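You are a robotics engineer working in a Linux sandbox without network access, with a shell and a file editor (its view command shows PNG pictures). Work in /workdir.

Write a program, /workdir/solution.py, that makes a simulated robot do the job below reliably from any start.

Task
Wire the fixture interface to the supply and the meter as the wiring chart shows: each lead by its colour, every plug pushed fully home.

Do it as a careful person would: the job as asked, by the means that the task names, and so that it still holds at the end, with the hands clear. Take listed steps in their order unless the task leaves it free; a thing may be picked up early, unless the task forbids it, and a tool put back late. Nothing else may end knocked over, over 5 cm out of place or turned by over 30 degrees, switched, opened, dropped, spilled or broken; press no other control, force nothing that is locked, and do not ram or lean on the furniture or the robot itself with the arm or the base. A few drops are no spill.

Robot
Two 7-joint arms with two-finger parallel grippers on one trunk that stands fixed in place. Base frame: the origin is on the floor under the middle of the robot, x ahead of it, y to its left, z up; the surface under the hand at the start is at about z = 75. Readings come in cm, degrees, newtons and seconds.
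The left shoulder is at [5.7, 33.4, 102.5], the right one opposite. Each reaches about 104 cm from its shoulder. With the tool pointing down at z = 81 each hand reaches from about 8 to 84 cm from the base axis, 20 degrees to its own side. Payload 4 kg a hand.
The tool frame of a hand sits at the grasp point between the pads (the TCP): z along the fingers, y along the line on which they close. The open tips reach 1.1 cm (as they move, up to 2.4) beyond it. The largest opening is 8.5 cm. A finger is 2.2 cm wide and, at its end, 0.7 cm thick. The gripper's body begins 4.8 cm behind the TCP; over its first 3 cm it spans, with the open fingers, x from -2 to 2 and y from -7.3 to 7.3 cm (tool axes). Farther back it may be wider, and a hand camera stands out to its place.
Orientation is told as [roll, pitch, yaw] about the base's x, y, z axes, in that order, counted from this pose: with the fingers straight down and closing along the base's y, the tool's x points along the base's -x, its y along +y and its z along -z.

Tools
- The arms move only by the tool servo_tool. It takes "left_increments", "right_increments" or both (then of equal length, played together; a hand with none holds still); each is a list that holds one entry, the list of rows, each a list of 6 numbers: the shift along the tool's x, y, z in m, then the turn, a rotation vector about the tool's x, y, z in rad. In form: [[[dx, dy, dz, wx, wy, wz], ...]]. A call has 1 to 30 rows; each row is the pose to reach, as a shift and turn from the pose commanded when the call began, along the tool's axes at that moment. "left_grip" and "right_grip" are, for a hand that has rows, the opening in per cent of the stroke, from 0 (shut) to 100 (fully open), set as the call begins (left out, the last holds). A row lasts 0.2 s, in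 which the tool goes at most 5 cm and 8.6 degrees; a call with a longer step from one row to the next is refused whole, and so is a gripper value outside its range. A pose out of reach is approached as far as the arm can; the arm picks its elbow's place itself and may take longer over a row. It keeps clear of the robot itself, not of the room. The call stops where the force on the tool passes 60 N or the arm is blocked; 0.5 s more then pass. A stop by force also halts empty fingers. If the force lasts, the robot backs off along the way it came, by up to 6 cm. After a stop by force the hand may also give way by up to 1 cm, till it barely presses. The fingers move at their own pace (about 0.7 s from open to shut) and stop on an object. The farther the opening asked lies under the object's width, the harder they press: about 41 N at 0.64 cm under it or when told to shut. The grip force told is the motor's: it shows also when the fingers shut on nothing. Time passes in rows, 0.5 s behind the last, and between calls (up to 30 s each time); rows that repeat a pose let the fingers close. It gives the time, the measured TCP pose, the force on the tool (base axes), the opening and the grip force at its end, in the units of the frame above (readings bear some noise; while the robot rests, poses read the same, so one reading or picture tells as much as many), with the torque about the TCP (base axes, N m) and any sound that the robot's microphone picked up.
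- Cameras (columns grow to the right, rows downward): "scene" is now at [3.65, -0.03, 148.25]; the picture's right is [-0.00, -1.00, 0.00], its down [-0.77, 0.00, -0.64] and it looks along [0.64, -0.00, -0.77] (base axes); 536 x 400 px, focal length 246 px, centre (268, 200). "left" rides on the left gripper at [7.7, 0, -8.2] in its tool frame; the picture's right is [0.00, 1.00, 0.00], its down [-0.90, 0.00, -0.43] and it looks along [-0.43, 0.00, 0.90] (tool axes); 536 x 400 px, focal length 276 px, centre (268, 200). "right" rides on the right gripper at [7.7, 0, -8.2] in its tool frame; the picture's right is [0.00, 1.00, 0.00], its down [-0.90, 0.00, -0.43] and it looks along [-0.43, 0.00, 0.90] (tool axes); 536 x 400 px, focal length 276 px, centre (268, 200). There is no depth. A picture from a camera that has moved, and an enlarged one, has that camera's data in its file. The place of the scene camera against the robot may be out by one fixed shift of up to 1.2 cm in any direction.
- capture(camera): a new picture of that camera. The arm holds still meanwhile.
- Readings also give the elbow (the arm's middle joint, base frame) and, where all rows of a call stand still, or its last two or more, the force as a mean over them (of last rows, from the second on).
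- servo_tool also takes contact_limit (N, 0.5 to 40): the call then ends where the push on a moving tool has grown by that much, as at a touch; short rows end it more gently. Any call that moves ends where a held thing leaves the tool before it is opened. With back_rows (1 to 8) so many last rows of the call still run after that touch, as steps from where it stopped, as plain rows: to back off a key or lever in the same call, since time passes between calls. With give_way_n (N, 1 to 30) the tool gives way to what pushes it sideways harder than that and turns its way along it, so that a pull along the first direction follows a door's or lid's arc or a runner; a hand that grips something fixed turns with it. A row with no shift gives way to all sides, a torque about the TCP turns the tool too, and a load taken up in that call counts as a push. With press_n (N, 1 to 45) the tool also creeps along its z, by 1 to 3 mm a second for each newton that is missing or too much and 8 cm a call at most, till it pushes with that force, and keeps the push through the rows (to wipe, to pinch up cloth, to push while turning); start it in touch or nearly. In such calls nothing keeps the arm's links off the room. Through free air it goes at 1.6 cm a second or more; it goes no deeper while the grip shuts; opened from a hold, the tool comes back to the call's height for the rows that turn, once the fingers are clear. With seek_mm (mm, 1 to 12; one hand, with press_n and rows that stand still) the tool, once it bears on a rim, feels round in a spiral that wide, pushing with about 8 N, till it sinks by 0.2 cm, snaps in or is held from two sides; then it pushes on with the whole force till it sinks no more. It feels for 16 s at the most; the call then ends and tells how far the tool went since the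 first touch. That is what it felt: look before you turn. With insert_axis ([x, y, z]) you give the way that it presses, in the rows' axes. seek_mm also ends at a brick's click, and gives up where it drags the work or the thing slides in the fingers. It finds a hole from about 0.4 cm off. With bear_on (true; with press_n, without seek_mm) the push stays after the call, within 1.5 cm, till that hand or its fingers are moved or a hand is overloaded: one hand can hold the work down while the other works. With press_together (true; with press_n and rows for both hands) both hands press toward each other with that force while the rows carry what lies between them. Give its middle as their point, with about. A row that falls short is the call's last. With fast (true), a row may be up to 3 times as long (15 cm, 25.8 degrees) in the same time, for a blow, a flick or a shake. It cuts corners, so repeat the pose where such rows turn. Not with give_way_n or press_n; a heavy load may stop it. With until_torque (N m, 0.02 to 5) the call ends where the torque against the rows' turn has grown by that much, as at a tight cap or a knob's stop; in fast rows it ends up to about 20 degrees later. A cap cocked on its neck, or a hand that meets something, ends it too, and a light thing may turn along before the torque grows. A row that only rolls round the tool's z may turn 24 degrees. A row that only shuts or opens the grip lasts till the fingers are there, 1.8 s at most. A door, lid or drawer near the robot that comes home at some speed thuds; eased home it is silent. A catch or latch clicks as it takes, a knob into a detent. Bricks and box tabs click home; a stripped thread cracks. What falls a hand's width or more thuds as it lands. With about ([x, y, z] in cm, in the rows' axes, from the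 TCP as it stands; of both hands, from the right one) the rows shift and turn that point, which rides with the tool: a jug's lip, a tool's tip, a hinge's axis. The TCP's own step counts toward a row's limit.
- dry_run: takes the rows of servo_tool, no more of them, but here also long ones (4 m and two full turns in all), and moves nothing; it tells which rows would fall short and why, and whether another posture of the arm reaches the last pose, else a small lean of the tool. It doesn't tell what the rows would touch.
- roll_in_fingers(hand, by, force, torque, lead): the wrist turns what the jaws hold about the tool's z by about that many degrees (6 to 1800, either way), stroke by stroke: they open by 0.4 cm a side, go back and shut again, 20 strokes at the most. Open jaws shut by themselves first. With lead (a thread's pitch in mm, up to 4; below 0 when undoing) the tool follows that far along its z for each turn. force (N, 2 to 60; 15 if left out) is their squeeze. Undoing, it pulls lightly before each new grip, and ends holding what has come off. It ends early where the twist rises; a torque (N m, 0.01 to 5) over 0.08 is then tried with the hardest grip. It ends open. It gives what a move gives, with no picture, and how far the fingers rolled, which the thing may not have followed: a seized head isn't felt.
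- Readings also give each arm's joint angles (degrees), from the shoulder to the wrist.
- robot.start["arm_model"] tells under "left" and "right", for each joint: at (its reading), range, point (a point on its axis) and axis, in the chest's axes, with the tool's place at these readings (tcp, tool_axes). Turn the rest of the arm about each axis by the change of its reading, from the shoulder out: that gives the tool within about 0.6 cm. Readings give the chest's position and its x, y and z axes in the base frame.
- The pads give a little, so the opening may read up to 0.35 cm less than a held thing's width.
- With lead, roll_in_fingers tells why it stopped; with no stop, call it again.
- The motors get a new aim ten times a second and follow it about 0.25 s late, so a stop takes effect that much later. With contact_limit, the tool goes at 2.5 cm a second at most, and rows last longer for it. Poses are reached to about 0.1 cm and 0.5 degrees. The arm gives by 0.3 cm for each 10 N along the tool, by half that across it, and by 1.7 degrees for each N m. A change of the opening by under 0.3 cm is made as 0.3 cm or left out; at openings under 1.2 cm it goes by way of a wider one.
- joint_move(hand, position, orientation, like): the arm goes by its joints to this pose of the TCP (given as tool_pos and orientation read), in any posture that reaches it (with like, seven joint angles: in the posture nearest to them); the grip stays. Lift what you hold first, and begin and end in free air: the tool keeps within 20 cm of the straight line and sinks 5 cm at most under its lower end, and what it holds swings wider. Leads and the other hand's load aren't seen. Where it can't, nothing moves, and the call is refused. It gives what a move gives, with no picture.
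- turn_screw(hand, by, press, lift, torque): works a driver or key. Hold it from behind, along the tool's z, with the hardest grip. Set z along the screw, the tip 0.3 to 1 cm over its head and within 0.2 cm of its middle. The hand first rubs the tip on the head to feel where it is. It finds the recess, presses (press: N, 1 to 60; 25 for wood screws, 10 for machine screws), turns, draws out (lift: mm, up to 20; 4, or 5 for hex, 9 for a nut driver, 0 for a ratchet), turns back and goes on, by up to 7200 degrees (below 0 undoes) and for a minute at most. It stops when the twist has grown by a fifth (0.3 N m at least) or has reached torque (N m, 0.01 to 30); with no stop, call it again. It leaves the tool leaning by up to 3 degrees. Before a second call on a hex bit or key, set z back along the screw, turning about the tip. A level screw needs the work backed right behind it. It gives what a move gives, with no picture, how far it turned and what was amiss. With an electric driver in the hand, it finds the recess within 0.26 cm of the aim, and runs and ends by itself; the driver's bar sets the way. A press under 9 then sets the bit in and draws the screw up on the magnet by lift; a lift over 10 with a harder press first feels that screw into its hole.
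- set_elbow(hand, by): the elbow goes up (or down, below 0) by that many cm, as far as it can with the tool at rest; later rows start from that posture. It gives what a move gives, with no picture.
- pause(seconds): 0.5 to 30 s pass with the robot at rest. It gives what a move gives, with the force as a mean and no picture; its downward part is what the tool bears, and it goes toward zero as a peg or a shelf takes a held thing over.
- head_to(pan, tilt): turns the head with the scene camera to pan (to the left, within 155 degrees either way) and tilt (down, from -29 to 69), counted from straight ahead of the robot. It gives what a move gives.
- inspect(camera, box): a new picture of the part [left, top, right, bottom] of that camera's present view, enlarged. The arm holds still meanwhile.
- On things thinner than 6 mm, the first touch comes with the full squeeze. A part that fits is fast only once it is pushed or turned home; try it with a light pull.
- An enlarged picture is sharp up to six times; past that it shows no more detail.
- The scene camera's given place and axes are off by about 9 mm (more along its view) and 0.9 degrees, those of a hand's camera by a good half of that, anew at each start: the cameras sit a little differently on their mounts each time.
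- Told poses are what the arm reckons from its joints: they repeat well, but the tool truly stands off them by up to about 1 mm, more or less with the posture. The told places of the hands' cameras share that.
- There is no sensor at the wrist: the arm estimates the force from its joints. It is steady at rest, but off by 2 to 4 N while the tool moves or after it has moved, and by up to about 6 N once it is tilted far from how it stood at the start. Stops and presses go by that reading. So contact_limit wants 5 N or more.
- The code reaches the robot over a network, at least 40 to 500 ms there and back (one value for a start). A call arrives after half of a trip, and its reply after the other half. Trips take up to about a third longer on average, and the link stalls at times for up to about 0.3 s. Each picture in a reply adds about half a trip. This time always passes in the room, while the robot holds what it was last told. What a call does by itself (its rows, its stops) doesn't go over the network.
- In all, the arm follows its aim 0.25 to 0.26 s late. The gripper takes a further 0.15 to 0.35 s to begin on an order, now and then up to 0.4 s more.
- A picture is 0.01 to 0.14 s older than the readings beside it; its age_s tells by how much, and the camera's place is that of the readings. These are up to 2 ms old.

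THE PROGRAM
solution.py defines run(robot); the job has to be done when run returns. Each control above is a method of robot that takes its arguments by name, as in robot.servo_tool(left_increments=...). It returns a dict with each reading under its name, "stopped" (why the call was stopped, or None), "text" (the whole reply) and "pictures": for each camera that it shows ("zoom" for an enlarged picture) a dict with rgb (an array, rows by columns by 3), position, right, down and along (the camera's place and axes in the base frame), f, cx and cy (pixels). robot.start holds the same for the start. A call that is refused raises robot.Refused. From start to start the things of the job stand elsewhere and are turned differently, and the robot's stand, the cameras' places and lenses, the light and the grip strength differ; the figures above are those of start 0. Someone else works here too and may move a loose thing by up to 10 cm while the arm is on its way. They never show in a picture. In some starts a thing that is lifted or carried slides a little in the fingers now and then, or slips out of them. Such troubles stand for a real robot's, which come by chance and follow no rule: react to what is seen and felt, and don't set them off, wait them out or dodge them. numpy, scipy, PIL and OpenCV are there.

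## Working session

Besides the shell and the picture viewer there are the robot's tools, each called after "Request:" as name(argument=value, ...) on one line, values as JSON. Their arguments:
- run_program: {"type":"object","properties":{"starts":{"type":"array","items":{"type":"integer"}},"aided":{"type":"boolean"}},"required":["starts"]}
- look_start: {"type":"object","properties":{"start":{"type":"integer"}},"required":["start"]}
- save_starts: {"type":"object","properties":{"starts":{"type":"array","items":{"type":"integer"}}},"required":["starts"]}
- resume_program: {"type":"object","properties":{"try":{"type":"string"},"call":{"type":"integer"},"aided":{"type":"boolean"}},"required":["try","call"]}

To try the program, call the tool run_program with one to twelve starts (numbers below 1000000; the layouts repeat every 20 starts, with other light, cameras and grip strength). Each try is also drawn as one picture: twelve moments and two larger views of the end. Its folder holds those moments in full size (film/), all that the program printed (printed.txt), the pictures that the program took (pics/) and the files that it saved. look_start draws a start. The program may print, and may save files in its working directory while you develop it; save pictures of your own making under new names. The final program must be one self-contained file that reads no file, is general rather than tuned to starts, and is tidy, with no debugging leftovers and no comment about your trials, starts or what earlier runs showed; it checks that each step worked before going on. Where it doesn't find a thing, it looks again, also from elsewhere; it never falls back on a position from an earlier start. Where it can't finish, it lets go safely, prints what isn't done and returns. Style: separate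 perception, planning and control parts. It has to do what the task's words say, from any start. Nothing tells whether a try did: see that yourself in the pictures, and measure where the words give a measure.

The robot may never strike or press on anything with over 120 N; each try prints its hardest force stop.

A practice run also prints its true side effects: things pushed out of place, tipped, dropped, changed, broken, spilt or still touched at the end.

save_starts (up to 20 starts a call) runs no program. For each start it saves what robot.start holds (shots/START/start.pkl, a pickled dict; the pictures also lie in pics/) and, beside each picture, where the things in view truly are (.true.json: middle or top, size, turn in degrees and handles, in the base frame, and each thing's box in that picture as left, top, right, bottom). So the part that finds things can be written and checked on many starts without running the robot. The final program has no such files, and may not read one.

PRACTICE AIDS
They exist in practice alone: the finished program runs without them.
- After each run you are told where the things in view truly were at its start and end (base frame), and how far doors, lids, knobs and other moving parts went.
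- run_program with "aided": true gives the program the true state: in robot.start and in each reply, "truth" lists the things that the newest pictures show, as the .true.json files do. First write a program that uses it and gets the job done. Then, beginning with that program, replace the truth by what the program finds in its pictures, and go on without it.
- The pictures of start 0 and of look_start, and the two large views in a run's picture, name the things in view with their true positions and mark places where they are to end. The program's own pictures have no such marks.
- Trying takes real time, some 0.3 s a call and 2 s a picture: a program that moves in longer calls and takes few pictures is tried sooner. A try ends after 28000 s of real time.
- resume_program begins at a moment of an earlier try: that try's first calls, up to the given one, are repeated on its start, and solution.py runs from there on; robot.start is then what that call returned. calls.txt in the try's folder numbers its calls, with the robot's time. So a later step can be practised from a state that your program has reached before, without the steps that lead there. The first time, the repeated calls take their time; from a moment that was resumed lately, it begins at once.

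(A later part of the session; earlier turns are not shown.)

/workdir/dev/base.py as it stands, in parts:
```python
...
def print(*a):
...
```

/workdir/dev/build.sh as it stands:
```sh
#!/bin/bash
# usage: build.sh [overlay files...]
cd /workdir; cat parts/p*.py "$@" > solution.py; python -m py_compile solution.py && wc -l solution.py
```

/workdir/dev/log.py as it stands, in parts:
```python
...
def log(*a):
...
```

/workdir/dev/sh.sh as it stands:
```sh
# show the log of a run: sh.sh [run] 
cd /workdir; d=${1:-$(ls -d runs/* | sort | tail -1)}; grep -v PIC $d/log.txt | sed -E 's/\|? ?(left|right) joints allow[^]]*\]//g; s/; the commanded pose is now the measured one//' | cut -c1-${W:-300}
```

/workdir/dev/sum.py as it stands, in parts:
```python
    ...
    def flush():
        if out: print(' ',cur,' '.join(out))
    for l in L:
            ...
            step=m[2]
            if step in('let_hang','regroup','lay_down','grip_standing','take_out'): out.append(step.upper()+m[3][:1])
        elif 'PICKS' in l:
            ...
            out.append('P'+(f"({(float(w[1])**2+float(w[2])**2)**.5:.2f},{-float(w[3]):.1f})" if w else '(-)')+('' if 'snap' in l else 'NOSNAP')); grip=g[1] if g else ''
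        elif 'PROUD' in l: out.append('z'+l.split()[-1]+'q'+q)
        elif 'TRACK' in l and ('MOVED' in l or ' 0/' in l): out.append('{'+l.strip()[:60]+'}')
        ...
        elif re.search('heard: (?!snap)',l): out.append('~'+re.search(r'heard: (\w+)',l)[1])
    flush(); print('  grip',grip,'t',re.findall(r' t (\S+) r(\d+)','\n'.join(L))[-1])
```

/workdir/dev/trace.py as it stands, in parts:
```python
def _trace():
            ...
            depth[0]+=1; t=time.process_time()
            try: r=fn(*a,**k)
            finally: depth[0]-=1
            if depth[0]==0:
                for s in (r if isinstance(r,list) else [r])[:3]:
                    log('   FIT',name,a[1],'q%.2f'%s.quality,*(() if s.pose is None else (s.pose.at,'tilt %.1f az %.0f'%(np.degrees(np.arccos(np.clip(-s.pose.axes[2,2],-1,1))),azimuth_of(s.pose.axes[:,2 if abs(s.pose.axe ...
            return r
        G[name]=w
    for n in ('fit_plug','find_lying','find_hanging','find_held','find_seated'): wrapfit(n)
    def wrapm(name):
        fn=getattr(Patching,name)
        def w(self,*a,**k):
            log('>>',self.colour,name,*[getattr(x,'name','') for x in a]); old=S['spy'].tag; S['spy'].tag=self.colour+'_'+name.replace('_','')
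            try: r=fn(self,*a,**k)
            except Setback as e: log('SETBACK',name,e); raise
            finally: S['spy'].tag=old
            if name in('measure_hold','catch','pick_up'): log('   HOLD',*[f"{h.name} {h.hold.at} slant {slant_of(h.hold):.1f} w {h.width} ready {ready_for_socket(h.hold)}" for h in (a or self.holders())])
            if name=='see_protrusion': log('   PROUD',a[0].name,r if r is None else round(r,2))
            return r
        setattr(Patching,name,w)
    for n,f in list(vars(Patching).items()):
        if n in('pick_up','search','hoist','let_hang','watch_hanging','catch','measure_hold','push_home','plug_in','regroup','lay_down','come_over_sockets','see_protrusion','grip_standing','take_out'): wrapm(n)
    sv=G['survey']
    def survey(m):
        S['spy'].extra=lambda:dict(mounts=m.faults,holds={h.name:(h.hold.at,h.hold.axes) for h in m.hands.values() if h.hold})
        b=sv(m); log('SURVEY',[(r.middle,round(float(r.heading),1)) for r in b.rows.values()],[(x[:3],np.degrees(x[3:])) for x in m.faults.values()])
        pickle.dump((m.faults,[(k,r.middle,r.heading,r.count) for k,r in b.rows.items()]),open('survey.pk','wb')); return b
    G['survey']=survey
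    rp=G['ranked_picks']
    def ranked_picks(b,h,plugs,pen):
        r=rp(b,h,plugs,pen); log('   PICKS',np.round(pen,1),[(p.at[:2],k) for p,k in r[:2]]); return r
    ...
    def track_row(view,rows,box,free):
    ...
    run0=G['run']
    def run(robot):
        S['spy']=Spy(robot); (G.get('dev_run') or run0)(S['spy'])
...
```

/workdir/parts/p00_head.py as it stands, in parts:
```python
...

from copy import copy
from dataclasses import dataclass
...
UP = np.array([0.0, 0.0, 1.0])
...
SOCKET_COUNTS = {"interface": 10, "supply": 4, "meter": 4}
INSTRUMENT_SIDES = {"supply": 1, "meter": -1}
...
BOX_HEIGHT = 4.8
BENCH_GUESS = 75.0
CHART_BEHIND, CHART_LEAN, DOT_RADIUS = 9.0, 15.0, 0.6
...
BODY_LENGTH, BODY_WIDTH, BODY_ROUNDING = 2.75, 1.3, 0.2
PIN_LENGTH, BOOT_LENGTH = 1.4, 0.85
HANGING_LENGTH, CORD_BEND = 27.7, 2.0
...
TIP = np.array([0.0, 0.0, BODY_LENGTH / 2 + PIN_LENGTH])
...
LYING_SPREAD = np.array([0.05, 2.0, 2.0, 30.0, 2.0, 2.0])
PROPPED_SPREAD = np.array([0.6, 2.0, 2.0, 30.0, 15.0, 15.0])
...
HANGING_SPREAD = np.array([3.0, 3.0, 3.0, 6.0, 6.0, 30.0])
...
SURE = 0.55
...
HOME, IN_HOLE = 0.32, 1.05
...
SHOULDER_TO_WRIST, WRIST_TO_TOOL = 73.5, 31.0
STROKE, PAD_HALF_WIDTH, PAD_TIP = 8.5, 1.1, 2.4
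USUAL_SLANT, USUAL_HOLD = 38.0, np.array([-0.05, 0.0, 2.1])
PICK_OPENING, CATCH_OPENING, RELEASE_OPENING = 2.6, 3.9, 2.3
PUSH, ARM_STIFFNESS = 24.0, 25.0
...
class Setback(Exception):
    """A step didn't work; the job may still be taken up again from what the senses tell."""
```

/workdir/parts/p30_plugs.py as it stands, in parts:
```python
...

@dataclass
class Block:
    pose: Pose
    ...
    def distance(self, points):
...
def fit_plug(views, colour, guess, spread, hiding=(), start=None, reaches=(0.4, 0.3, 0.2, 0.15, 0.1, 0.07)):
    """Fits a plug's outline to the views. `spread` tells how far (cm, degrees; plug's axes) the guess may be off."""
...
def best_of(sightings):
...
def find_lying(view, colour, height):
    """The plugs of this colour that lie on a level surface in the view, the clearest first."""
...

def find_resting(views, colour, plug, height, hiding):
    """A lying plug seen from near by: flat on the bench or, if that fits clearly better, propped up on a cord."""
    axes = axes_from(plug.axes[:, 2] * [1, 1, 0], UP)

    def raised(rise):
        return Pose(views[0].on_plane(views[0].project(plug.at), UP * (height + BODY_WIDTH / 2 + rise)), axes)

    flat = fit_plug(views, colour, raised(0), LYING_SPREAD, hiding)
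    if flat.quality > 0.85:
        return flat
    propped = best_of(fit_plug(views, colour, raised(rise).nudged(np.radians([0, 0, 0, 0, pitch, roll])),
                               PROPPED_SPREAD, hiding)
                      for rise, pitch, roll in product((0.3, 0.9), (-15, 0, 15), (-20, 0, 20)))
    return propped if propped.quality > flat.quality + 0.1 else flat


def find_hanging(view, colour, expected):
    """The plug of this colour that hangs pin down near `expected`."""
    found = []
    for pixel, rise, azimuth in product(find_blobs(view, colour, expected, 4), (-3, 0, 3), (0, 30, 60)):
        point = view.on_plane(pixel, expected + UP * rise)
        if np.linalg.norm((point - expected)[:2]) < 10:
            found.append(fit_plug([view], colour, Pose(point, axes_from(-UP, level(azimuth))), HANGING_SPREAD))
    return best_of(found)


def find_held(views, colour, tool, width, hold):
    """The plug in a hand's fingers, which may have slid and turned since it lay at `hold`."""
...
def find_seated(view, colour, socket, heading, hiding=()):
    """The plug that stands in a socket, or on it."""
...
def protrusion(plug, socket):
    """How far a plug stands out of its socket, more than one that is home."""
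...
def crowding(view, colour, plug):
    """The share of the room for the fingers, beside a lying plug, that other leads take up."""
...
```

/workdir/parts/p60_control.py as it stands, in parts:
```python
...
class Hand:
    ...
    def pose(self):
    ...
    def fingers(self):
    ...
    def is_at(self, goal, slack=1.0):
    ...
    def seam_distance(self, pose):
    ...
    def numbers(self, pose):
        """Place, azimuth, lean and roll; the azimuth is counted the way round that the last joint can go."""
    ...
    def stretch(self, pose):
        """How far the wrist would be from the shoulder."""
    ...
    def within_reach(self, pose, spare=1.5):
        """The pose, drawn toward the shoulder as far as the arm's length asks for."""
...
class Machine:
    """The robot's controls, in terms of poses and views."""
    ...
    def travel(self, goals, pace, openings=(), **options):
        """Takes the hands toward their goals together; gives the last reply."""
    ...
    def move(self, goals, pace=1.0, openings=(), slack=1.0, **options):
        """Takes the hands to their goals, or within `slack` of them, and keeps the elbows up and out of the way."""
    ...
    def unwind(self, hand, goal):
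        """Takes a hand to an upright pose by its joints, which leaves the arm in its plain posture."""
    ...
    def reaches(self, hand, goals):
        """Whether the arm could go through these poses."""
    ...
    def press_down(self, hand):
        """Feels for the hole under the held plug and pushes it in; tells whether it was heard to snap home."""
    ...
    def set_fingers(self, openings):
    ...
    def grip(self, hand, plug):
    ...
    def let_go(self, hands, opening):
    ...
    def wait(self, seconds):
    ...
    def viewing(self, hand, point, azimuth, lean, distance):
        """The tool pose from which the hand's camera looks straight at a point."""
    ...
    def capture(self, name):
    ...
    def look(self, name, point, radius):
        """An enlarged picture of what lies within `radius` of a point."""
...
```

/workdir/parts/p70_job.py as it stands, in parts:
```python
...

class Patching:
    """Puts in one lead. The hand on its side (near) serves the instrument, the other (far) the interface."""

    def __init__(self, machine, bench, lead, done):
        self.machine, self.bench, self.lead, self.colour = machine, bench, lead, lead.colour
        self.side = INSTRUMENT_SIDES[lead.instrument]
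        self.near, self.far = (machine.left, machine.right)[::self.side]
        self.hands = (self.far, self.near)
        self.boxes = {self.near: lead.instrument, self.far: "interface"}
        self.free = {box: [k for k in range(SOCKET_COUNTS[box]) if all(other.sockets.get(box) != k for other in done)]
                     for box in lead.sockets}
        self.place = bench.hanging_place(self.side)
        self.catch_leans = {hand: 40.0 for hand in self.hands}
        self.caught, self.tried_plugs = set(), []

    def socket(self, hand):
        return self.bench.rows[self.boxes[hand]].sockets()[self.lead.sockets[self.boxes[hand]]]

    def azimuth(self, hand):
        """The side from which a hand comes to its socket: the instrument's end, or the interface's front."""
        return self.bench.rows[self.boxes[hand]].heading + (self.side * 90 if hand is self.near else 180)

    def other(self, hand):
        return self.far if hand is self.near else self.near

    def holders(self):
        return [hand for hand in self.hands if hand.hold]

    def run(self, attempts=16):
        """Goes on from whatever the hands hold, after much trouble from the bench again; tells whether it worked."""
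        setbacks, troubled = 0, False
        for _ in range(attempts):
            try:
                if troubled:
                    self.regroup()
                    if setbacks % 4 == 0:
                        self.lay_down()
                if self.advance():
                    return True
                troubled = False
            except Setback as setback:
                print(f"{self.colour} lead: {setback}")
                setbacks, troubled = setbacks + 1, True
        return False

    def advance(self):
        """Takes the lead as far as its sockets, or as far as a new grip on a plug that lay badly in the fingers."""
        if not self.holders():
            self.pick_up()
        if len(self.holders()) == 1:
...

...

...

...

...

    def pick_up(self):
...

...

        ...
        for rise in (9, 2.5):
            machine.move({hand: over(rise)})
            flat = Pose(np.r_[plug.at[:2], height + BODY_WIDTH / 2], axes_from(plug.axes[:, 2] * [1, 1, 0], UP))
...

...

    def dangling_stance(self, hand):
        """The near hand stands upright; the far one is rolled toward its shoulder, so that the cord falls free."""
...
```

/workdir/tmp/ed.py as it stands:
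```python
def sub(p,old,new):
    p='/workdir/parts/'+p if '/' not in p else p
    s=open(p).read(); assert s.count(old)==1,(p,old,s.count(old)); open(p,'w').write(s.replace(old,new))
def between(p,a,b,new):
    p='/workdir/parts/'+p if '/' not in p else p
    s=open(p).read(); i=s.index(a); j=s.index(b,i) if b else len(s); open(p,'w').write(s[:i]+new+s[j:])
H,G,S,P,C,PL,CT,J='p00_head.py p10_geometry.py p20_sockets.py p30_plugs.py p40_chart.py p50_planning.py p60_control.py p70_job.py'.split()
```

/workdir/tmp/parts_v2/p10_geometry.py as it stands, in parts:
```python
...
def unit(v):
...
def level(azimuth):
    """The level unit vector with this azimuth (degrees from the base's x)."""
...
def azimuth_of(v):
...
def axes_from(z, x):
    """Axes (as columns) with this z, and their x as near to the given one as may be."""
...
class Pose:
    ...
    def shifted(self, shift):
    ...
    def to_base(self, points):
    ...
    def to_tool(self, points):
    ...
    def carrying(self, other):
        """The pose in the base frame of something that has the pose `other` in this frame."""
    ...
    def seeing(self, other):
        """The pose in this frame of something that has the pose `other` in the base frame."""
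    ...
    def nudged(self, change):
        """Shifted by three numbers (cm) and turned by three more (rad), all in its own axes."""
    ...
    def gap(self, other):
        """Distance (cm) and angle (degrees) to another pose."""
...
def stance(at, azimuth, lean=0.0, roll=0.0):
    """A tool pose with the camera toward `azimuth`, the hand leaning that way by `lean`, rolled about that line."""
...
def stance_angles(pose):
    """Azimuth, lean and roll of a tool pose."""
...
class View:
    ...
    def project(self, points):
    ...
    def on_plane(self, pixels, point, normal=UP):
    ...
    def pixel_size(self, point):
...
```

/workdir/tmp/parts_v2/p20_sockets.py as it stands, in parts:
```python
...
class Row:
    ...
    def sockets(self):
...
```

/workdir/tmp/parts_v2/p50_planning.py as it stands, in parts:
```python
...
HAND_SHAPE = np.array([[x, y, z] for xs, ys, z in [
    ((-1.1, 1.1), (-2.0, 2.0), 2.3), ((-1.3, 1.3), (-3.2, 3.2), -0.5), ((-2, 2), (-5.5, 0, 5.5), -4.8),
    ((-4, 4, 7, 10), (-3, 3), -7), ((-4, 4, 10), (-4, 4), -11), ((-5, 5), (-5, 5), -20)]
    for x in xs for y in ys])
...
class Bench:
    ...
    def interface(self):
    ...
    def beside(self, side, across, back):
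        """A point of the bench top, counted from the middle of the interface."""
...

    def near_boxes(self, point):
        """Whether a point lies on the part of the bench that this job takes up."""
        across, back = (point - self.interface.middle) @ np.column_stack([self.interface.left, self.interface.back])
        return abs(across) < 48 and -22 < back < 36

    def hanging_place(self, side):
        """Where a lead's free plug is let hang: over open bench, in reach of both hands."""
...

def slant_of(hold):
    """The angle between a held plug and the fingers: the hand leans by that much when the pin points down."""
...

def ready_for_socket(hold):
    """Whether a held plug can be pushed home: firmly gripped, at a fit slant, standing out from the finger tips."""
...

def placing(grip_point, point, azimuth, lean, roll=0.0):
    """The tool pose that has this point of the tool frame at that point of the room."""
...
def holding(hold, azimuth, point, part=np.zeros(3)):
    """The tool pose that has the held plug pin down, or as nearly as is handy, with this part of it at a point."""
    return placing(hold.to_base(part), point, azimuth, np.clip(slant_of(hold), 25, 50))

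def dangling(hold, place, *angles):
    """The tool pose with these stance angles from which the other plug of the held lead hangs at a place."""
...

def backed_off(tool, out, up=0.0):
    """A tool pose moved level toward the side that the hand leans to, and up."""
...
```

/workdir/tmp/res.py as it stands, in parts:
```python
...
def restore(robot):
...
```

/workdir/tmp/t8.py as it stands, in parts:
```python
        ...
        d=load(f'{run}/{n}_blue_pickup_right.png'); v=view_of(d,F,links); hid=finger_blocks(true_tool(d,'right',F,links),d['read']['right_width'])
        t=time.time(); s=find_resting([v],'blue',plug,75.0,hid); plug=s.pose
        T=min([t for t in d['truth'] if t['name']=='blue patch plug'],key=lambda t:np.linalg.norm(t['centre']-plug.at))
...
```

View /workdir/tmp/a.png

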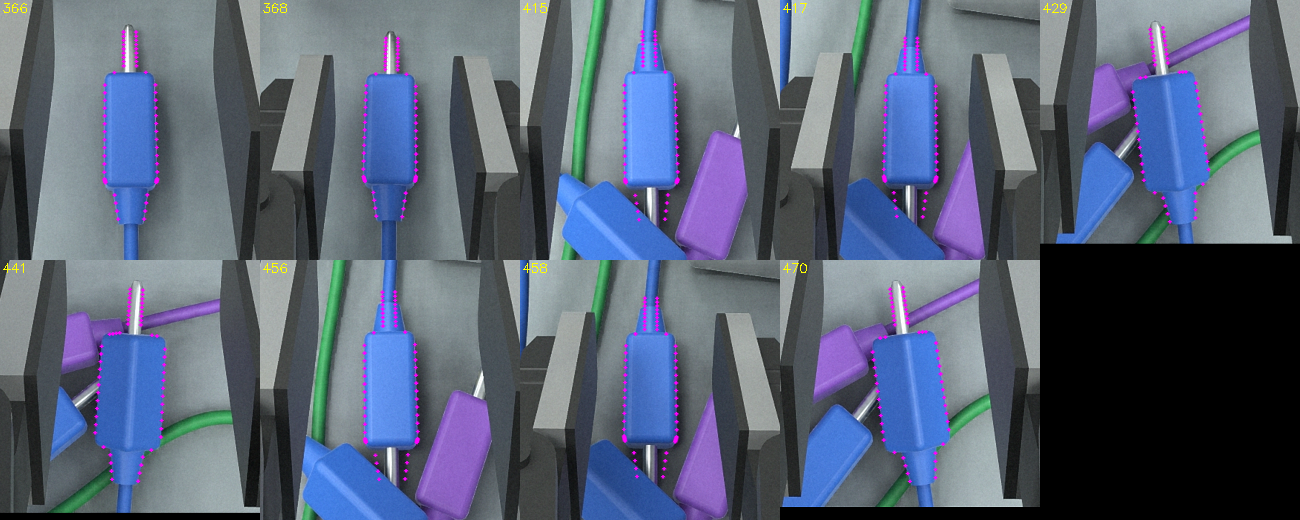

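```bash
cd /workdir; python - <<'E'
exec(open('/workdir/tmp/ed.py').read())
between(P,'def find_resting(','def find_hanging(','''def find_resting(view, colour, plug, height, hiding):
    """A lying plug seen from near by: flat as expected or, if that fits better, turned round or propped up."""
    def fit(rise, turns, spread):
        at = view.on_plane(view.project(plug.at), UP * (height + BODY_WIDTH / 2 + rise))
        guess = Pose(at, axes_from(plug.axes[:, 2] * [1, 1, 0], UP)).nudged(np.r_[0, 0, 0, np.radians(turns)])
        return fit_plug([view], colour, guess, spread, hiding)

    flat = best_of(fit(0, [turn, 0, 0], LYING_SPREAD) for turn in (0, 180))
    if flat.quality > 0.85:
        return flat
    propped = best_of(fit(rise, [0, pitch, roll], PROPPED_SPREAD)
                      for rise, pitch, roll in product((0.3, 0.9), (-15, 0, 15), (-20, 0, 20)))
    return propped if propped.quality > flat.quality + 0.1 else flat


''')
between(PL,'@dataclass\nclass Pick','def slant_of','''def over_bench(tool, height):
    """A tool pose moved up or down till its finger tips just clear a level."""
    tips = tool.to_base(list(product((-PAD_HALF_WIDTH, PAD_HALF_WIDTH), (-1.7, 1.7), [PAD_TIP])))
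    return tool.shifted(UP * (height + 0.12 - tips[:, 2].min()))


@dataclass
class Pick:
    """A way to take a lying plug by its sides: the camera toward the pin or turned from it, pitched and rolled."""
    turn: float
    pitch: float
    roll: float

    @property
    def cost(self):
        """Only the flat grip from behind leaves the plug ready for its socket."""
        ready = not self.turn and self.pitch >= 46
        return (52 - self.pitch) / 30 + abs(self.roll) / 5 if ready else 3 + self.turn / 180 + abs(self.roll) / 4

    def tool(self, plug, height):
        azimuth = azimuth_of(plug.axes[:, 2]) + self.turn
        behind = plug.at - level(azimuth) * 2.03 * np.sin(np.radians(self.pitch))
        tool = over_bench(stance(behind, azimuth, -self.pitch, self.roll), max(height, plug.at[2] - BODY_WIDTH / 2))
        sideways = level(azimuth + 90)
        return tool.shifted(sideways * tool.to_tool(plug.at)[1] / (sideways @ tool.axes[:, 1]))


def ranked_picks(bench, hand, plugs, penalties):
    """Plugs, and the ways to take them that are in reach and clear of the boxes; the best first."""
    obstacles, options = bench.obstacles(), []
    for (plug, penalty), *angles in product(zip(plugs, penalties), (0, 180), (52, 46, 30, 15, 0), (0, 6, -6, 12, -12)):
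        pick = Pick(*angles)
        tool = pick.tool(plug, bench.height)
        room = min(obstacle.distance(tool.to_base(HAND_SHAPE)).min() for obstacle in obstacles)
        spare = SHOULDER_TO_WRIST - hand.stretch(tool)
        if room > 0.3 and spare > 1.0 and hand.seam_distance(tool) > 15:
            options.append((pick.cost + penalty + 0.3 / room + 0.3 / spare, plug, pick))
    return [option[1:] for option in sorted(options, key=lambda option: option[0])]


''')
between(PL,'def ready_for_socket','def placing','''def ready_for_socket(hold, most_slant):
    """Whether a held plug can be pushed home: firmly gripped, at a fit slant, standing out from the finger tips."""
    slant = np.radians(slant_of(hold))
    along, across = hold.at @ hold.axes[:, 2], hold.at @ [-np.cos(slant), 0, np.sin(slant)]
    finger_tips = PAD_TIP * np.cos(slant) + PAD_HALF_WIDTH * np.sin(slant) - 0.2
    return 25 < slant_of(hold) < most_slant and 0.4 < across < 2.25 \\
        and finger_tips + 0.15 < along + BODY_LENGTH / 2 < 3.9


''')
sub(PL,'np.clip(slant_of(hold), 25, 50)','np.clip(slant_of(hold), 25, 55)')
between(PL,'def dangling','def backed_off','''def dangling(hold, place, azimuth):
    """The upright tool pose from which the other plug of the held lead hangs at a place."""
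    pin = stance([0, 0, 0], azimuth).carrying(hold).axes[:, 2]
    bend = np.arccos(pin[2])
    out, down = CORD_BEND * (1 - np.cos(bend)), HANGING_LENGTH - CORD_BEND * (bend - np.sin(bend))
    return placing(hold.to_base([0, 0, -BODY_LENGTH / 2 - BOOT_LENGTH]),
                   place + UP * down + level(azimuth_of(pin)) * out, azimuth, 0)


def laying(hold, point, azimuth):
    """The tool pose that has the held plug lying on the bench at a point."""
    lean = np.clip(slant_of(hold) - np.copysign(90, slant_of(hold)), -52, 15)
    return over_bench(placing(hold.at, point, azimuth, lean), point[2] + 0.15)


def catching(hand, plug, usual, leeway=20):
    """The tool pose that takes a hanging plug, by its flat sides as far as the hand may turn from `usual`.

    A steeper hand than the usual one would push the cord aside.
    """
    def tool(azimuth):
        tilt = np.degrees(np.arcsin(plug.axes[:, 2] @ level(azimuth)))
        return placing(USUAL_HOLD, plug.at, azimuth, np.clip(USUAL_SLANT - tilt, 40, 52))

    square = np.clip((azimuth_of(plug.axes[:, 0]) - usual + 45) % 90 - 45, -leeway, leeway)
    tools = [tool(usual + turn) for turn in sorted(np.linspace(-leeway, leeway, 9), key=lambda turn: abs(turn - square))]
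    return next((tool for tool in tools if hand.stretch(tool) < SHOULDER_TO_WRIST - 1.5), min(tools, key=hand.stretch))


''')
between(J,'class Patching','def run(robot)','''class Patching:
    """Puts in one lead. The hand on its side (near) serves the instrument, the other (far) the interface."""

    def __init__(self, machine, bench, lead, done):
        self.machine, self.bench, self.lead, self.colour = machine, bench, lead, lead.colour
        self.side = INSTRUMENT_SIDES[lead.instrument]
        self.near, self.far = (machine.left, machine.right)[::self.side]
        self.hands = (self.far, self.near)
        self.boxes = {self.near: lead.instrument, self.far: "interface"}
        self.free = {box: [k for k in range(SOCKET_COUNTS[box]) if all(other.sockets.get(box) != k for other in done)]
                     for box in lead.sockets}
        self.place = bench.hanging_place(self.side)
        self.tried_plugs = []

    def socket(self, hand):
        return self.bench.rows[self.boxes[hand]].sockets()[self.lead.sockets[self.boxes[hand]]]

    def azimuth(self, hand):
        """The side from which a hand comes to its socket: the instrument's end, or the interface's front."""
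        return self.bench.rows[self.boxes[hand]].heading + (self.side * 90 if hand is self.near else 180)

    def run(self, attempts=18):
        """Goes on from whatever the hands hold, after much trouble from the bench again; tells whether it worked."""
        troubled, fresh = False, 0
        for attempt in range(attempts):
            try:
                if troubled:
                    self.regroup()
                if attempt - fresh >= 4:
                    fresh = attempt
                    self.lay_down()
                troubled = False
                if self.advance():
                    return True
            except Setback as setback:
                print(f"{self.colour} lead: {setback}")
                troubled = True
        return False

    def advance(self):
        """Takes the lead as far as its sockets, or till a plug turns out to lie badly in the fingers."""
        near, far = self.near, self.far
        if not near.hold and not far.hold:
            self.pick_up()
        if near.hold and 15 < slant_of(near.hold) < 55:
            if not far.hold:
                self.hoist(near, self.dangling_stance())
                self.catch()
            if self.measure_hold(near) and ready_for_socket(near.hold, 47):
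                if self.measure_hold(far) and ready_for_socket(far.hold, 55):
                    self.plug_in()
                    return True
                self.let_hang()
                return False
        self.lay_down()
        return False

    # --- from the bench into the near hand

    def waiting_stance(self, hand):
        return waiting_stance(hand, 270) if hand is self.near else waiting_stance(hand, 200, 25)

    def stand_by(self, hands):
        """Takes empty hands up and aside; they turn far only there, upright."""
        goals = {hand: self.waiting_stance(hand) for hand in hands if not hand.is_at(self.waiting_stance(hand))}
        unturned = {hand: stance(goal.at, stance_angles(hand.pose)[0]) for hand, goal in goals.items()
                    if hand.side * hand.numbers(hand.pose)[3] > 330}
        if unturned:
            self.machine.move(goals | unturned, slack=4)
        if goals:
            self.machine.move(goals, slack=4)

    def search(self):
        """A view of the lead's plugs on the bench, and their poses."""
        machine, bench = self.machine, self.bench
        scene = [("scene", 30, 6, 20), ("scene", 0, -10, 16), ("scene", 30, 20, 13), ("scene", 30, -6, 13),
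                 ("scene", 42, 6, 16)]
        own = [(self.near.name, across, back, 25) for across, back in ((30, -5), (30, 15), (42, 5), (5, -8))]
        for camera, across, back, radius in scene + own:
            point = bench.beside(self.side, across, back)
            if camera != "scene":
                machine.move({self.near: machine.viewing(self.near, point, self.side * 270, -15, 36)},
                             openings={self.near: STROKE}, slack=10)
            view = machine.look(camera, point, radius)
            plugs = [seen.pose for seen in find_lying(view, self.colour, bench.height)
                     if seen.quality > SURE and bench.near_boxes(seen.pose.at)]
            if plugs:
                return view, plugs[:2]
        raise Setback("it isn't to be seen on the bench")

    def pick_up(self):
        machine, hand, height = self.machine, self.near, self.bench.height
        self.stand_by(self.hands)
        view, plugs = self.search()
        penalties = [25 * crowding(view, self.colour, plug)
                     + 4 * sum(np.linalg.norm(plug.at - tried) < 1 for tried in self.tried_plugs) for plug in plugs]

        def over(rise):
            return hand.within_reach(pick.tool(plug, height).shifted(UP * rise), 1.0)

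        for plug, pick in ranked_picks(self.bench, hand, plugs, penalties)[:25]:
            if machine.reaches(hand, [over(18), over(0)]):
                break
        else:
            raise Setback("its plugs can't be reached")
        self.tried_plugs.append(plug.at)
        machine.move({hand: over(18)}, openings={hand: PICK_OPENING}, slack=3)
        for rise in (9, 2.5):
            machine.move({hand: over(rise)}, contact_limit=20 if rise < 5 else None)
            seen = find_resting(machine.look(hand.name, plug.at, 4), self.colour, plug, height, hand.fingers())
            if seen.quality < SURE:
                raise Setback("the plug isn't where it was seen")
            if seen.pose.axes[:, 2] @ plug.axes[:, 2] < 0:
                pick.turn = 180 - pick.turn
            plug = seen.pose
        machine.travel({hand: over(0)}, pace=0.2, contact_limit=12)
        machine.grip(hand, plug)
        machine.move({hand: over(8)}, pace=0.5, slack=3)

    # --- the other plug, hanging, into the far hand

    def dangling_stance(self):
        return self.near.within_reach(dangling(self.near.hold, self.place, self.side * 410))

    def hoist(self, hand, goal):
        """Lifts the lead till its other plug is clear of everything, and only then carries it."""
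        if not hand.is_at(goal):
            azimuth, lean, _ = stance_angles(hand.pose)
            across, back = self.bench.place_of(hand.pose.at)
            top = np.r_[hand.pose.at[:2], self.place[2] + HANGING_LENGTH - 3 + 6 * (abs(across) < 18 and back > -6)]
            self.machine.move({hand: hand.within_reach(stance(top, azimuth, max(lean, -15)))}, pace=0.6, slack=4)
            self.machine.move({hand: goal}, pace=0.7, slack=2)

    def let_hang(self):
        """The far hand lets go of its plug near where it will hang from the near one."""
        machine, far = self.machine, self.far
        machine.move({far: backed_off(placing(far.hold.at, self.place, self.side * CATCH_AZIMUTH, 45), 3, 4),
                      self.near: self.near.pose}, pace=0.6, slack=3)
        machine.move({self.near: self.dangling_stance()}, pace=0.6, slack=2)
        machine.let_go([far], CATCH_OPENING)
        machine.move({far: backed_off(far.pose, 7)}, pace=0.4, slack=4)

    def watch_hanging(self):
        """Looks down at the hanging plug till it is at rest; gives the last view and the plug's pose."""
        machine, hand = self.machine, self.far
        for turn, lean in ((15, 25), (0, 10), (25, 35)):
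            tool = machine.viewing(hand, self.place, self.side * (CATCH_AZIMUTH + turn), lean, 28)
            if hand.pose.gap(tool)[0] > 25:
                machine.move({hand: backed_off(tool, 8, 3)}, openings={hand: CATCH_OPENING}, slack=6)
            machine.move({hand: tool}, openings={hand: CATCH_OPENING}, slack=10)
            places, misses = [], 0
            while misses < 4 and len(places) < 24:
                machine.wait(0.5 + 0.25 * (len(places) % 2))
                view = machine.look(hand.name, self.place, 8)
                seen = find_hanging(view, self.colour, self.place)
                if seen.quality < SURE:
                    misses += 1
                    continue
                places.append(seen.pose.at)
                if len(places) >= 3 and np.ptp(view.project(places[-3:]), axis=0).max() \\
                        * view.pixel_size(seen.pose.at) < 0.15:
                    return view, seen.pose
        raise Setback("the other plug isn't seen to hang at rest")

    def catch(self):
        machine, hand, azimuth = self.machine, self.far, self.side * CATCH_AZIMUTH
        above, plug = self.watch_hanging()
        machine.move({hand: backed_off(catching(hand, plug, azimuth), 7)}, slack=2)
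        views = [above, machine.look(hand.name, plug.at, 4.5)]
        upright = Pose(plug.at, axes_from(-UP, plug.axes[:, 0]))
        seen = best_of(fit_plug(views, self.colour, upright.shifted(unit(plug.at - above.at) * farther),
                                HANGING_SPREAD, hand.fingers()) for farther in (0, -0.8, 0.8))
        if seen.quality < SURE:
            raise Setback("the hanging plug isn't where it was seen")
        machine.move({hand: catching(hand, seen.pose, azimuth)}, pace=0.4)
        machine.grip(hand, seen.pose)
        machine.move({hand: hand.pose.shifted(UP * 5)}, pace=0.4, slack=3)

    # --- both plugs into their sockets

    def measure_hold(self, shown):
        """A hand shows its plug from the side to the other's camera; tells whether it was seen how the plug lies."""
        machine, row, looker = self.machine, self.bench.interface, self.far if shown is self.near else self.near
        middle = self.place + UP * 11
        middle[1] = np.clip(middle[1], -27, 27)
        apart = (row.back + row.left * self.side) * 3.5
        points = {self.near: middle + apart, self.far: middle - apart}
        for drop in (1.8, 3.5, 0.8):
            machine.move({hand: holding(hand.hold, self.azimuth(hand), points[hand] + UP * rise)
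                          for hand, rise in ((shown, -drop), (looker, drop))}, pace=0.7, slack=2.5)
            views = [machine.look(hand.name, shown.plug.at, 3.8) for hand in (looker, shown)]
            seen = find_held(views, self.colour, shown.pose, shown.width, shown.hold)
            if seen.quality > SURE + 0.05:
                shown.hold = shown.pose.seeing(seen.pose)
                return True
        return False

    def over_sockets(self, up, out):
        return {hand: backed_off(holding(hand.hold, self.azimuth(hand), self.socket(hand), TIP), out, up)
                for hand in self.hands}

    def come_over_sockets(self):
        """Brings the pins right over their sockets, having looked whether the boxes still stand where they stood."""
        machine, rows = self.machine, self.bench.rows
        machine.move(self.over_sockets(14, 3), pace=0.7, slack=2)
        for hand, box in self.boxes.items():
            rows[box] = track_row(machine.capture(hand.name), rows, box, self.free[box])
        if not all(hand.is_at(goal) for hand, goal in self.over_sockets(14, 3).items()):
            machine.move(self.over_sockets(14, 3), pace=0.7, slack=2)
        machine.move(self.over_sockets(1.6, 3), pace=0.6, slack=2, contact_limit=20)
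        for up in (1.0, 0.6):
            machine.move(self.over_sockets(up, 0), pace=0.3, contact_limit=20)

    def see_protrusion(self, hand):
        """How far the plug stands out of the hand's socket, as its camera shows; None if it shows no plug there."""
        socket = self.socket(hand)
        seen = find_seated(self.machine.look(hand.name, socket + UP * 2, 4), self.colour, socket,
                           self.azimuth(hand), hand.fingers())
        return protrusion(seen.pose, socket) if seen.quality > SURE - 0.1 else None

    def grip_standing(self, hand, standing_out):
        """Takes the plug that stands in the hand's socket."""
        plug = Pose(self.socket(hand) + UP * (BODY_LENGTH / 2 + standing_out),
                    axes_from(-UP, level(self.azimuth(hand))))
        self.machine.move({hand: placing(USUAL_HOLD, plug.at, self.azimuth(hand), USUAL_SLANT)}, pace=0.3,
                          contact_limit=12)
        self.machine.grip(hand, plug)

    def push_home(self, hand):
        """Pushes the held plug home; one that sticks part way in is rocked."""
        if self.machine.press_down(hand):
            return
        standing_out = self.see_protrusion(hand)
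        if standing_out is None or standing_out > IN_HOLE:
            raise Setback("the pin didn't find its socket")
        if standing_out > HOME / 2 and not self.machine.rock_down(hand, self.socket(hand)):
            raise Setback("the plug doesn't go home")

    def leave(self, hands):
        self.machine.let_go(hands, RELEASE_OPENING)
        self.machine.move({hand: backed_off(hand.pose, 5, 1.5) for hand in hands}, pace=0.3, slack=3)

    def plug_in(self):
        self.come_over_sockets()
        for hand in self.hands:
            self.push_home(hand)
        self.leave(self.hands)
        for hand in self.hands:
            standing_out = self.see_protrusion(hand)
            if standing_out is not None and standing_out > HOME:
                self.grip_standing(hand, standing_out)
                self.machine.rock_down(hand, self.socket(hand))
                self.leave([hand])
        self.machine.move({hand: backed_off(hand.pose, 3, 16) for hand in self.hands}, pace=0.7, slack=6)

    # --- after trouble

    def regroup(self):
        """Gets the hands up and clear, with whatever they still hold."""
        machine, height = self.machine, self.bench.height
        holders, empty = ([hand for hand in self.hands if bool(hand.hold) == holds] for holds in (True, False))
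        if holders and min(hand.pose.at[2] for hand in holders) < height + 18:
            for rise, pace in ((3, 0.15), (11, 0.6)):
                machine.travel({hand: hand.pose.shifted(UP * rise) for hand in holders}, pace)
        for hand in empty:
            machine.set_fingers({hand: max(hand.width, PICK_OPENING)})
            if hand.pose.at[2] < height + 30:
                machine.travel({hand: backed_off(hand.pose, 6 * (hand.pose.at[2] > height + 6), 2)}, pace=0.4)
                machine.travel({hand: hand.pose.shifted(UP * max(4, height + 25 - hand.pose.at[2]))}, pace=1.0)
        for hand in empty:
            with suppress(Setback):
                self.stand_by([hand])
            with suppress(Setback):
                machine.unwind(hand, self.waiting_stance(hand))

    def lay_down(self):
        """Lays a held lead out straight on the free strip of bench in front of the interface."""
        machine, bench = self.machine, self.bench
        if self.near.hold and self.far.hold:
            self.let_hang()
        for hand in [hand for hand in self.hands if hand.hold]:
            other = self.far if hand is self.near else self.near
            machine.move({other: waiting_stance(other, other.side * other.numbers(other.pose)[3])}, slack=4)
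            azimuth = bench.interface.heading + hand.side * 270
            first, last = (bench.beside(hand.side, across, -STRIP_AHEAD) for across in (14, -13))
            self.hoist(hand, dangling(hand.hold, first + UP * 11, azimuth))
            machine.wait(3)
            machine.move({hand: dangling(hand.hold, first + UP * 2, azimuth)}, pace=0.4, slack=2)
            low = laying(hand.hold, last, azimuth)
            machine.move({hand: low.shifted(UP * 14 + (first - last) * 0.2)}, pace=0.4, slack=3)
            machine.move({hand: low.shifted(UP * 2)}, pace=0.4, slack=2, contact_limit=20)
            machine.travel({hand: low}, pace=0.2, contact_limit=12)
            machine.let_go([hand], PICK_OPENING)
            machine.move({hand: hand.pose.shifted(UP * 22)}, pace=0.6, slack=6)


''')
sub(PL,'''    def near_boxes(self, point):
        """Whether a point lies on the part of the bench that this job takes up."""
        across, back = (point - self.interface.middle) @ np.column_stack([self.interface.left, self.interface.back])
''','''    def place_of(self, point):
        """How far a point lies to the left of the interface's middle, and how far behind it."""
        return (point - self.interface.middle) @ np.column_stack([self.interface.left, self.interface.back])

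    def near_boxes(self, point):
        """Whether a point lies on the part of the bench that this job takes up."""
        across, back = self.place_of(point)
''')
sub(H,'BENCH_GUESS = 75.0','BENCH_GUESS, STRIP_AHEAD = 75.0, 10.8')
sub(H,'PICK_OPENING,','CATCH_AZIMUTH = 205\nPICK_OPENING,')
sub(H,'from copy import copy','from contextlib import suppress\nfrom copy import copy')
sub(J,"machine.move({hand: over(rise)}, contact_limit=20 if rise < 5 else None)","machine.move({hand: over(rise)})")
sub(J,'''        machine.move({far: backed_off(placing(far.hold.at, self.place, self.side * CATCH_AZIMUTH, 45), 3, 4),
                      self.near: self.near.pose}, pace=0.6, slack=3)''','''        machine.move({far: backed_off(placing(far.hold.at, self.place, self.side * CATCH_AZIMUTH, 45), 3, 4)},
                     pace=0.6, slack=3)''')
s=open('dev/trace.py').read()
s=s.replace("'find_lying',","'find_lying','find_resting',").replace("for h in (a or self.holders())]","for h in (a or [self.near if name=='pick_up' else self.far])]").replace("ready_for_socket(h.hold)","ready_for_socket(h.hold,47 if h is self.near else 55)")
s=s.replace("    sv=G['survey']","""    rd=Machine.rock_down
    def rock_down(m,h,s):
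        log('   ROCK',h.name); r=rd(m,h,s); log('   ROCKED',r); return r
    Machine.rock_down=rock_down
    co=Patching.come_over_sockets
    def cos_(self):
        co(self); log('   AIMERR',*[h.pose.at-g.at for h,g in self.over_sockets(.6,0).items()])
    Patching.come_over_sockets=cos_
    sv=G['survey']""")
open('dev/trace.py','w').write(s)
s=open('dev/sum.py').read()
s=s.replace("        elif 'PROUD' in l","        elif 'ROCKED' in l: out.append('ROCK'+l.split()[-1][0])\n        elif 'PROUD' in l").replace("('let_hang','regroup'","('let_hang','regroup'")
s=s.replace("flush(); print('  grip',grip,","flush(); print('  grip',grip,'elbows',sum(' set_e' in l for l in L),'short',sum('out of reach' in l for l in L),")
s=s.replace("print(' ',cur,' '.join(out))","print(' ',cur,' '.join(out)[:600])")
open('dev/sum.py','w').write(s)
E
cat > dev/e9.py <<'E'
def dev_run(robot):
    m,b,leads=restore(robot); p=Patching(m,b,leads['black'],[])
    def truth(h):
        m.look(h.name,p.socket(h)+UP*2,4)
        t=min([t for t in robot.truth if t['name']=='black patch plug'],key=lambda t:np.linalg.norm(t['centre']-p.socket(h)))
        return f"{np.array(t['centre'])-p.socket(h)} tilt {t['tilt']}"
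    for h,tilt in ((p.near,2),(p.far,-6),(p.near,-7),(p.far,6)):
        home=h.pose; tip=h.hold.to_base(TIP); az,lean,_=stance_angles(home)
        m.move({h:placing(tip,home.to_base(tip),az,lean+tilt)},pace=.3); log('  TRIAL',h.name,tilt,truth(h))
        try: p.push_home(h)
        except Setback as e: log('  SETBACK',e)
        log('  AFTER',truth(h),robot.last[h.name+'_force'])
        p.regroup(); p.measure_hold(p.near); p.measure_hold(p.far); p.come_over_sockets()
    p.regroup(); p.lay_down(); m.look('scene',b.beside(1,0,-8),20); p.pick_up(); p.hoist(p.near,p.dangling_stance()); p.catch(); p.measure_hold(p.near); p.measure_hold(p.far)
    m.let_go([p.near],3); p.regroup(); p.lay_down(); m.look('scene',b.beside(1,0,-8),20); p.run()
E
python dev/mkres.py runs/022_start2 78; dev/build.sh dev/log.py tmp/res.py dev/e9.py dev/trace.py; python tmp/t8.py 2>&1 | tail -3
```

```text
runs/022_start2/076_black_comeoversockets_right.pkl ['left', 'right']
1597 solution.py
  File "<string>", line 197, in <genexpr>
  File "<string>", line 193, in fit
AttributeError: 'list' object has no attribute 'on_plane'
```

Request:
resume_program(try="022_start2", call=78, aided=true)

```text
start 2: the program crashed; ended at 351 s after 120 calls; force stops 0; side effects: patch black a is still touched; patch black b is still touched; patch black is still touched; picture: runs/027_start2/film.png
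truly, at the start (base frame, cm): yellow patch lead middle [66.5, 32.0, 75.3]; yellow patch plug middle [66.1, 23.1, 75.6], turned -168.0 degrees; yellow patch plug middle [70.2, 23.9, 75.6], turned -168.0 degrees; red patch lead middle [51.4, 29.9, 75.3]; red patch plug middle [49.0, 21.3, 75.6], turned 178.0 degrees; red patch plug middle [53.2, 21.1, 75.6], turned 178.0 degrees; orange patch lead middle [81.5, 26.5, 75.3]; orange patch plug middle [82.6, 17.6, 75.6], turned -159.0 degrees; orange patch plug middle [86.5, 19.1, 75.6], turned -160.0 degrees; black patch lead middle [57.9, 25.1, 75.3]; black patch plug middle [56.8, 16.3, 75.6], turned -174.0 degrees; black patch plug middle [60.9, 16.7, 75.6], turned -174.0 degrees; blue patch lead middle [69.0, -37.6, 75.3]; blue patch plug middle [68.1, -28.7, 75.6], turned -8.0 degrees; blue patch plug middle [72.3, -29.2, 75.6], turned -8.0 degrees; green patch lead middle [50.3, -27.9, 75.3]
truly, at the end (base frame, cm): yellow patch lead middle [66.5, 32.0, 75.3]; yellow patch plug middle [66.1, 23.1, 75.6], turned -168.0 degrees; yellow patch plug middle [70.2, 23.9, 75.6], turned -168.0 degrees; red patch lead middle [51.4, 29.9, 75.3]; red patch plug middle [49.0, 21.3, 75.6], turned 178.0 degrees; red patch plug middle [53.2, 21.1, 75.6], turned 178.0 degrees; orange patch lead middle [81.5, 26.5, 75.3]; orange patch plug middle [82.6, 17.6, 75.6], turned -159.0 degrees; orange patch plug middle [86.5, 19.1, 75.6], turned -160.0 degrees; black patch lead middle [58.8, 16.2, 102.3]; black patch plug middle [52.4, 19.3, 91.3], turned 116.0 degrees; black patch plug middle [64.7, 12.0, 97.8], turned -19.0 degrees; blue patch lead middle [69.0, -37.6, 75.3]; green patch lead middle [50.3, -27.9, 75.3]; green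 patch plug middle [48.3, -19.2, 75.6], turned -1.0 degrees; green patch plug middle [52.5, -19.2, 75.6], turned -1.0 degrees
Traceback (most recent call last):
  File "solution.py", line 1595, in run
    S['spy']=Spy(robot); (G.get('dev_run') or run0)(S['spy'])
                         ~~~~~~~~~~~~~~~~~~~~~~~~~~^^^^^^^^^^
  File "solution.py", line 1536, in dev_run
    p.regroup(); p.lay_down(); m.look('scene',b.beside(1,0,-8),20); p.pick_up(); p.hoist(p.near,p.dangling_stance()); p.catch(); p.measure_hold(p.near); p.measure_hold(p.far)
                 ~~~~~~~~~~^^
  File "solution.py", line 1561, in w
    try: r=fn(self,*a,**k)
           ~~^^^^^^^^^^^^^
  File "solution.py", line 1451, in lay_down
    self.let_hang()
    ~~~~~~~~~~~~~^^
  File "solution.py", line 1561, in w
    try: r=fn(self,*a,**k)
           ~~^^^^^^^^^^^^^
  File "solution.py", line 1310, in let_hang
    machine.move({self.near: self.dangling_stance()}, pace=0.6, slack=2)
    ~~~~~~~~~~~~^^^^^^^^^^^^^^^^^^^^^^^^^^^^^^^^^^^^^^^^^^^^^^^^^^^^^^^^
  File "solution.py", line 1015, in move
    raise Setback("a move was stopped: " + stopped)
<run_path>.Setback: a move was stopped: stopped in row 10 (left hand): the arm was blocked; the commanded pose is now the measured one
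```

```bash
cd /workdir; W=200 dev/sh.sh | grep -E "^  (TRIAL|AFTER|SETB| ROCK| AIM| HOLD| PROUD| PICKS)|^SETB|press_n|set_e|reach|>> .* (lay|pick|regr)|heard" | sed -E 's/J\[[^]]*\]//; s/.about.: \[[^]]*\]/about/' | cut -c1-170
```

```text
2 set_e t 146.9 r4 {'hand': 'left', 'by': 3.9} L [71.7,1.61,85.04] [-0.2,-41.1,-82.4] F[1.5,-0.6,0.8] w1.28/30  
  TRIAL left 2 [0.01 0.15 3.04] tilt 6
4 servo t 153.8 r10 {'press_n': 24.0, 'seek_mm': 6, about} L [71.63,1.57,83.77] [0.4,-41.1,-82.9] F[1.1,-0.4,0.7] w1.28/30 J[15,61,13,59
   PROUD left 0.62
   ROCK left
9 servo t 159.3 r15  L [71.68,1.25,83.19] [0.6,-37.7,-83.2] F[-4.3,4.0,15.2] w1.32/30  | heard: snap
   ROCKED True
  AFTER [0.01 0.05 1.14] tilt 4 [3.3, -2.1, 1.2]
>> black regroup
   HOLD left [-0.22  0.01  2.7 ] slant 36.5 w 1.28 ready True
   HOLD right [ 0.17 -0.05  1.92] slant 34.3 w 1.28 ready True
   AIMERR [-0.03 -0.    0.01] [0.02 0.03 0.03]
  TRIAL right -6 [ 0.17 -0.02  3.14] tilt 6
28 servo t 198.9 r56 {'press_n': 24.0, 'seek_mm': 6, about} R [58.79,5.93,83.16] [0.1,-31.5,-0.5] F[-1.7,-0.3,-3.1] w1.28/30 J[53,47,10,8
   PROUD right 0.27
   ROCK right
35 servo t 207.0 r62  R [58.76,6.07,82.85] [-2.4,-31.4,0.6] F[-9.3,-5.6,17.3] w1.28/30  | heard: snap
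   ROCKED True
  AFTER [-0.03 -0.02  1.14] tilt 1 [-1.8, -0.7, -0.8]
>> black regroup
   HOLD left [-0.19  0.01  2.66] slant 36.5 w 1.28 ready True
   HOLD right [ 0.16 -0.05  1.88] slant 33.7 w 1.28 ready True
   AIMERR [0.04 0.09 0.02] [0.06 0.08 0.01]
  TRIAL left -7 [ 0.01 -0.25  3.14] tilt 7
54 servo t 243.5 r97 {'press_n': 24.0, 'seek_mm': 6, about} L [71.44,0.61,84.33] [-0.1,-29.8,-82.6] F[3.4,0.7,0.5] w1.28/30 J[21,61,17,
   PROUD left 0.92
   ROCK left
   ROCKED False
SETBACK push_home the plug doesn't go home
  SETBACK the plug doesn't go home
  AFTER [-0.29 -0.05  1.54] tilt 4 [-0.2, 2.8, 2.4]
>> black regroup
   HOLD left [-0.29 -0.    2.33] slant 32.8 w 1.32 ready True
   HOLD right [ 0.13 -0.06  1.85] slant 32.5 w 1.28 ready True
   AIMERR [-0.03  0.02  0.04] [-0.04  0.04  0.02]
  TRIAL right 6 [-0.23  0.08  3.14] tilt 6
89 servo t 305.5 r155 {'press_n': 24.0, 'seek_mm': 6, about} R [58.38,5.87,83.39] [0.6,-37.5,0.0] F[0.5,-0.9,0.8] w1.28/30 J[59,46,16,
   PROUD right 0.61
   ROCK right
94 servo t 311.0 r161  R [58.67,5.87,82.74] [0.4,-34.2,-0.1] F[-2.9,-3.5,12.8] w1.28/30  | heard: snap
   ROCKED True
  AFTER [-0.13 -0.02  1.14] tilt 4 [1.2, -0.8, 3.2]
>> black regroup
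   HOLD left [-0.3   0.01  2.33] slant 32.8 w 1.28 ready True
   HOLD right [ 0.21 -0.03  1.91] slant 34.0 w 1.28 ready True
   AIMERR [-0.02 -0.02  0.03] [-0.1  -0.01  0.06]
>> black regroup
>> black lay_down
114 set_e t 346.1 r194 {'hand': 'left', 'by': 1.2} L [71.12,2.36,97.15] [2.1,-34.6,-85.2] F[-13.9,17.3,-13.4] w1.32/30  
115 set_e t 347.1 r196 {'hand': 'right', 'by': 1.5} R [53.68,15.44,92.65] [-1.1,-46.1,23.2] F[14.2,-18.1,14.1] w1.32/30  
SETBACK let_hang a move was stopped: stopped in row 10 (left hand): the arm was blocked
SETBACK lay_down a move was stopped: stopped in row 10 (left hand): the arm was blocked
```

```bash
cd /workdir; python - <<'E'
exec(open('/workdir/tmp/ed.py').read())
between(J,'    def measure_hold','            views = [machine.look(hand.name, shown','''    def meeting(self, near_above):
        """Poses that hold both plugs side by side over the open bench, the near one this much above the other."""
        row, middle = self.bench.interface, self.place + UP * 11
        middle[1] = np.clip(middle[1], -27, 27)
        apart = (row.back + row.left * self.side) * 3.5 + UP * near_above / 2
        return {hand: holding(hand.hold, self.azimuth(hand), point)
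                for hand, point in ((self.near, middle + apart), (self.far, middle - apart))}

    def measure_hold(self, shown):
        """A hand shows its plug from the side to the other's camera; tells whether it was seen how the plug lies."""
        machine, looker = self.machine, self.far if shown is self.near else self.near
        for drop in (3.6, 7.0, 1.6):
            machine.move(self.meeting(-drop if shown is self.near else drop), pace=0.7, slack=2.5)
''')
sub(J,'''        machine.move({far: backed_off(placing(''','''        machine.move(self.meeting(4), pace=0.7, slack=2.5)
        machine.move({far: backed_off(placing(''')
sub('tmp/t8.py',"find_resting([v]","find_resting(v")
E
python tmp/t8.py | tail -7; python - <<'E'
s=open('/workdir/dev/e9.py').read()
s=s.replace("((p.near,2),(p.far,-6),(p.near,-7),(p.far,6))","()")
open('/workdir/dev/e9.py','w').write(s)
E
dev/build.sh dev/log.py tmp/res.py dev/e9.py dev/trace.py
```

```text
415 q0.86 [ 54.35 -27.96  75.65] [54.3, -28.0, 75.6] 90 90 0.0s
417 q0.86 [ 54.34 -27.97  75.66] [54.3, -28.0, 75.6] 90 90 0.0s
429 q0.93 [ 54.22 -30.6   76.55] [54.2, -30.7, 76.3] 103 99 0.1s
441 q0.90 [ 54.26 -30.66  76.42] [54.2, -30.7, 76.3] 103 94 0.1s
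456 q0.85 [ 54.36 -27.96  75.65] [54.3, -28.0, 75.6] 90 90 0.0s
458 q0.85 [ 54.35 -27.98  75.66] [54.3, -28.0, 75.6] 90 90 0.1s
470 q0.91 [ 54.24 -30.68  76.37] [54.2, -30.7, 76.2] 100 100 0.1s
1601 solution.py
```

Request:
resume_program(try="022_start2", call=78, aided=true)

```text
start 2: the program ran to its end; ended at 426 s after 142 calls; force stops 0; side effects: none; picture: runs/028_start2/film.png
truly, at the start (base frame, cm): yellow patch lead middle [66.5, 32.0, 75.3]; yellow patch plug middle [66.1, 23.1, 75.6], turned -168.0 degrees; yellow patch plug middle [70.2, 23.9, 75.6], turned -168.0 degrees; red patch lead middle [51.4, 29.9, 75.3]; red patch plug middle [49.0, 21.3, 75.6], turned 178.0 degrees; red patch plug middle [53.2, 21.1, 75.6], turned 178.0 degrees; orange patch lead middle [81.5, 26.5, 75.3]; orange patch plug middle [82.6, 17.6, 75.6], turned -159.0 degrees; orange patch plug middle [86.5, 19.1, 75.6], turned -160.0 degrees; black patch lead middle [57.9, 25.1, 75.3]; black patch plug middle [56.8, 16.3, 75.6], turned -174.0 degrees; black patch plug middle [60.9, 16.7, 75.6], turned -174.0 degrees; blue patch lead middle [69.0, -37.6, 75.3]; blue patch plug middle [68.1, -28.7, 75.6], turned -8.0 degrees; blue patch plug middle [72.3, -29.2, 75.6], turned -8.0 degrees; green patch lead middle [50.3, -27.9, 75.3]
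truly, at the end (base frame, cm): yellow patch lead middle [66.5, 32.0, 75.3]; yellow patch plug middle [66.1, 23.1, 75.6], turned -168.0 degrees; yellow patch plug middle [70.2, 23.9, 75.6], turned -168.0 degrees; red patch lead middle [51.4, 29.8, 75.3]; red patch plug middle [49.0, 21.3, 75.6], turned 178.0 degrees; red patch plug middle [53.1, 21.1, 75.6], turned 176.0 degrees; orange patch lead middle [81.5, 26.5, 75.3]; orange patch plug middle [82.6, 17.6, 75.6], turned -159.0 degrees; orange patch plug middle [86.5, 19.1, 75.6], turned -160.0 degrees; black patch lead middle [67.3, 3.5, 84.2]; black patch plug middle [59.5, 5.9, 80.9], turned 90.0 degrees; black patch plug middle [71.7, -0.7, 80.9], turned -83.0 degrees; blue patch lead middle [69.0, -37.6, 75.3]; blue patch plug middle [68.1, -28.7, 75.6], turned -8.0 degrees; blue patch plug middle [72.3, -29.2, 75.6], turned -8.0 degrees; green patch lead middle [50.3, -27.9, 75.3]
```

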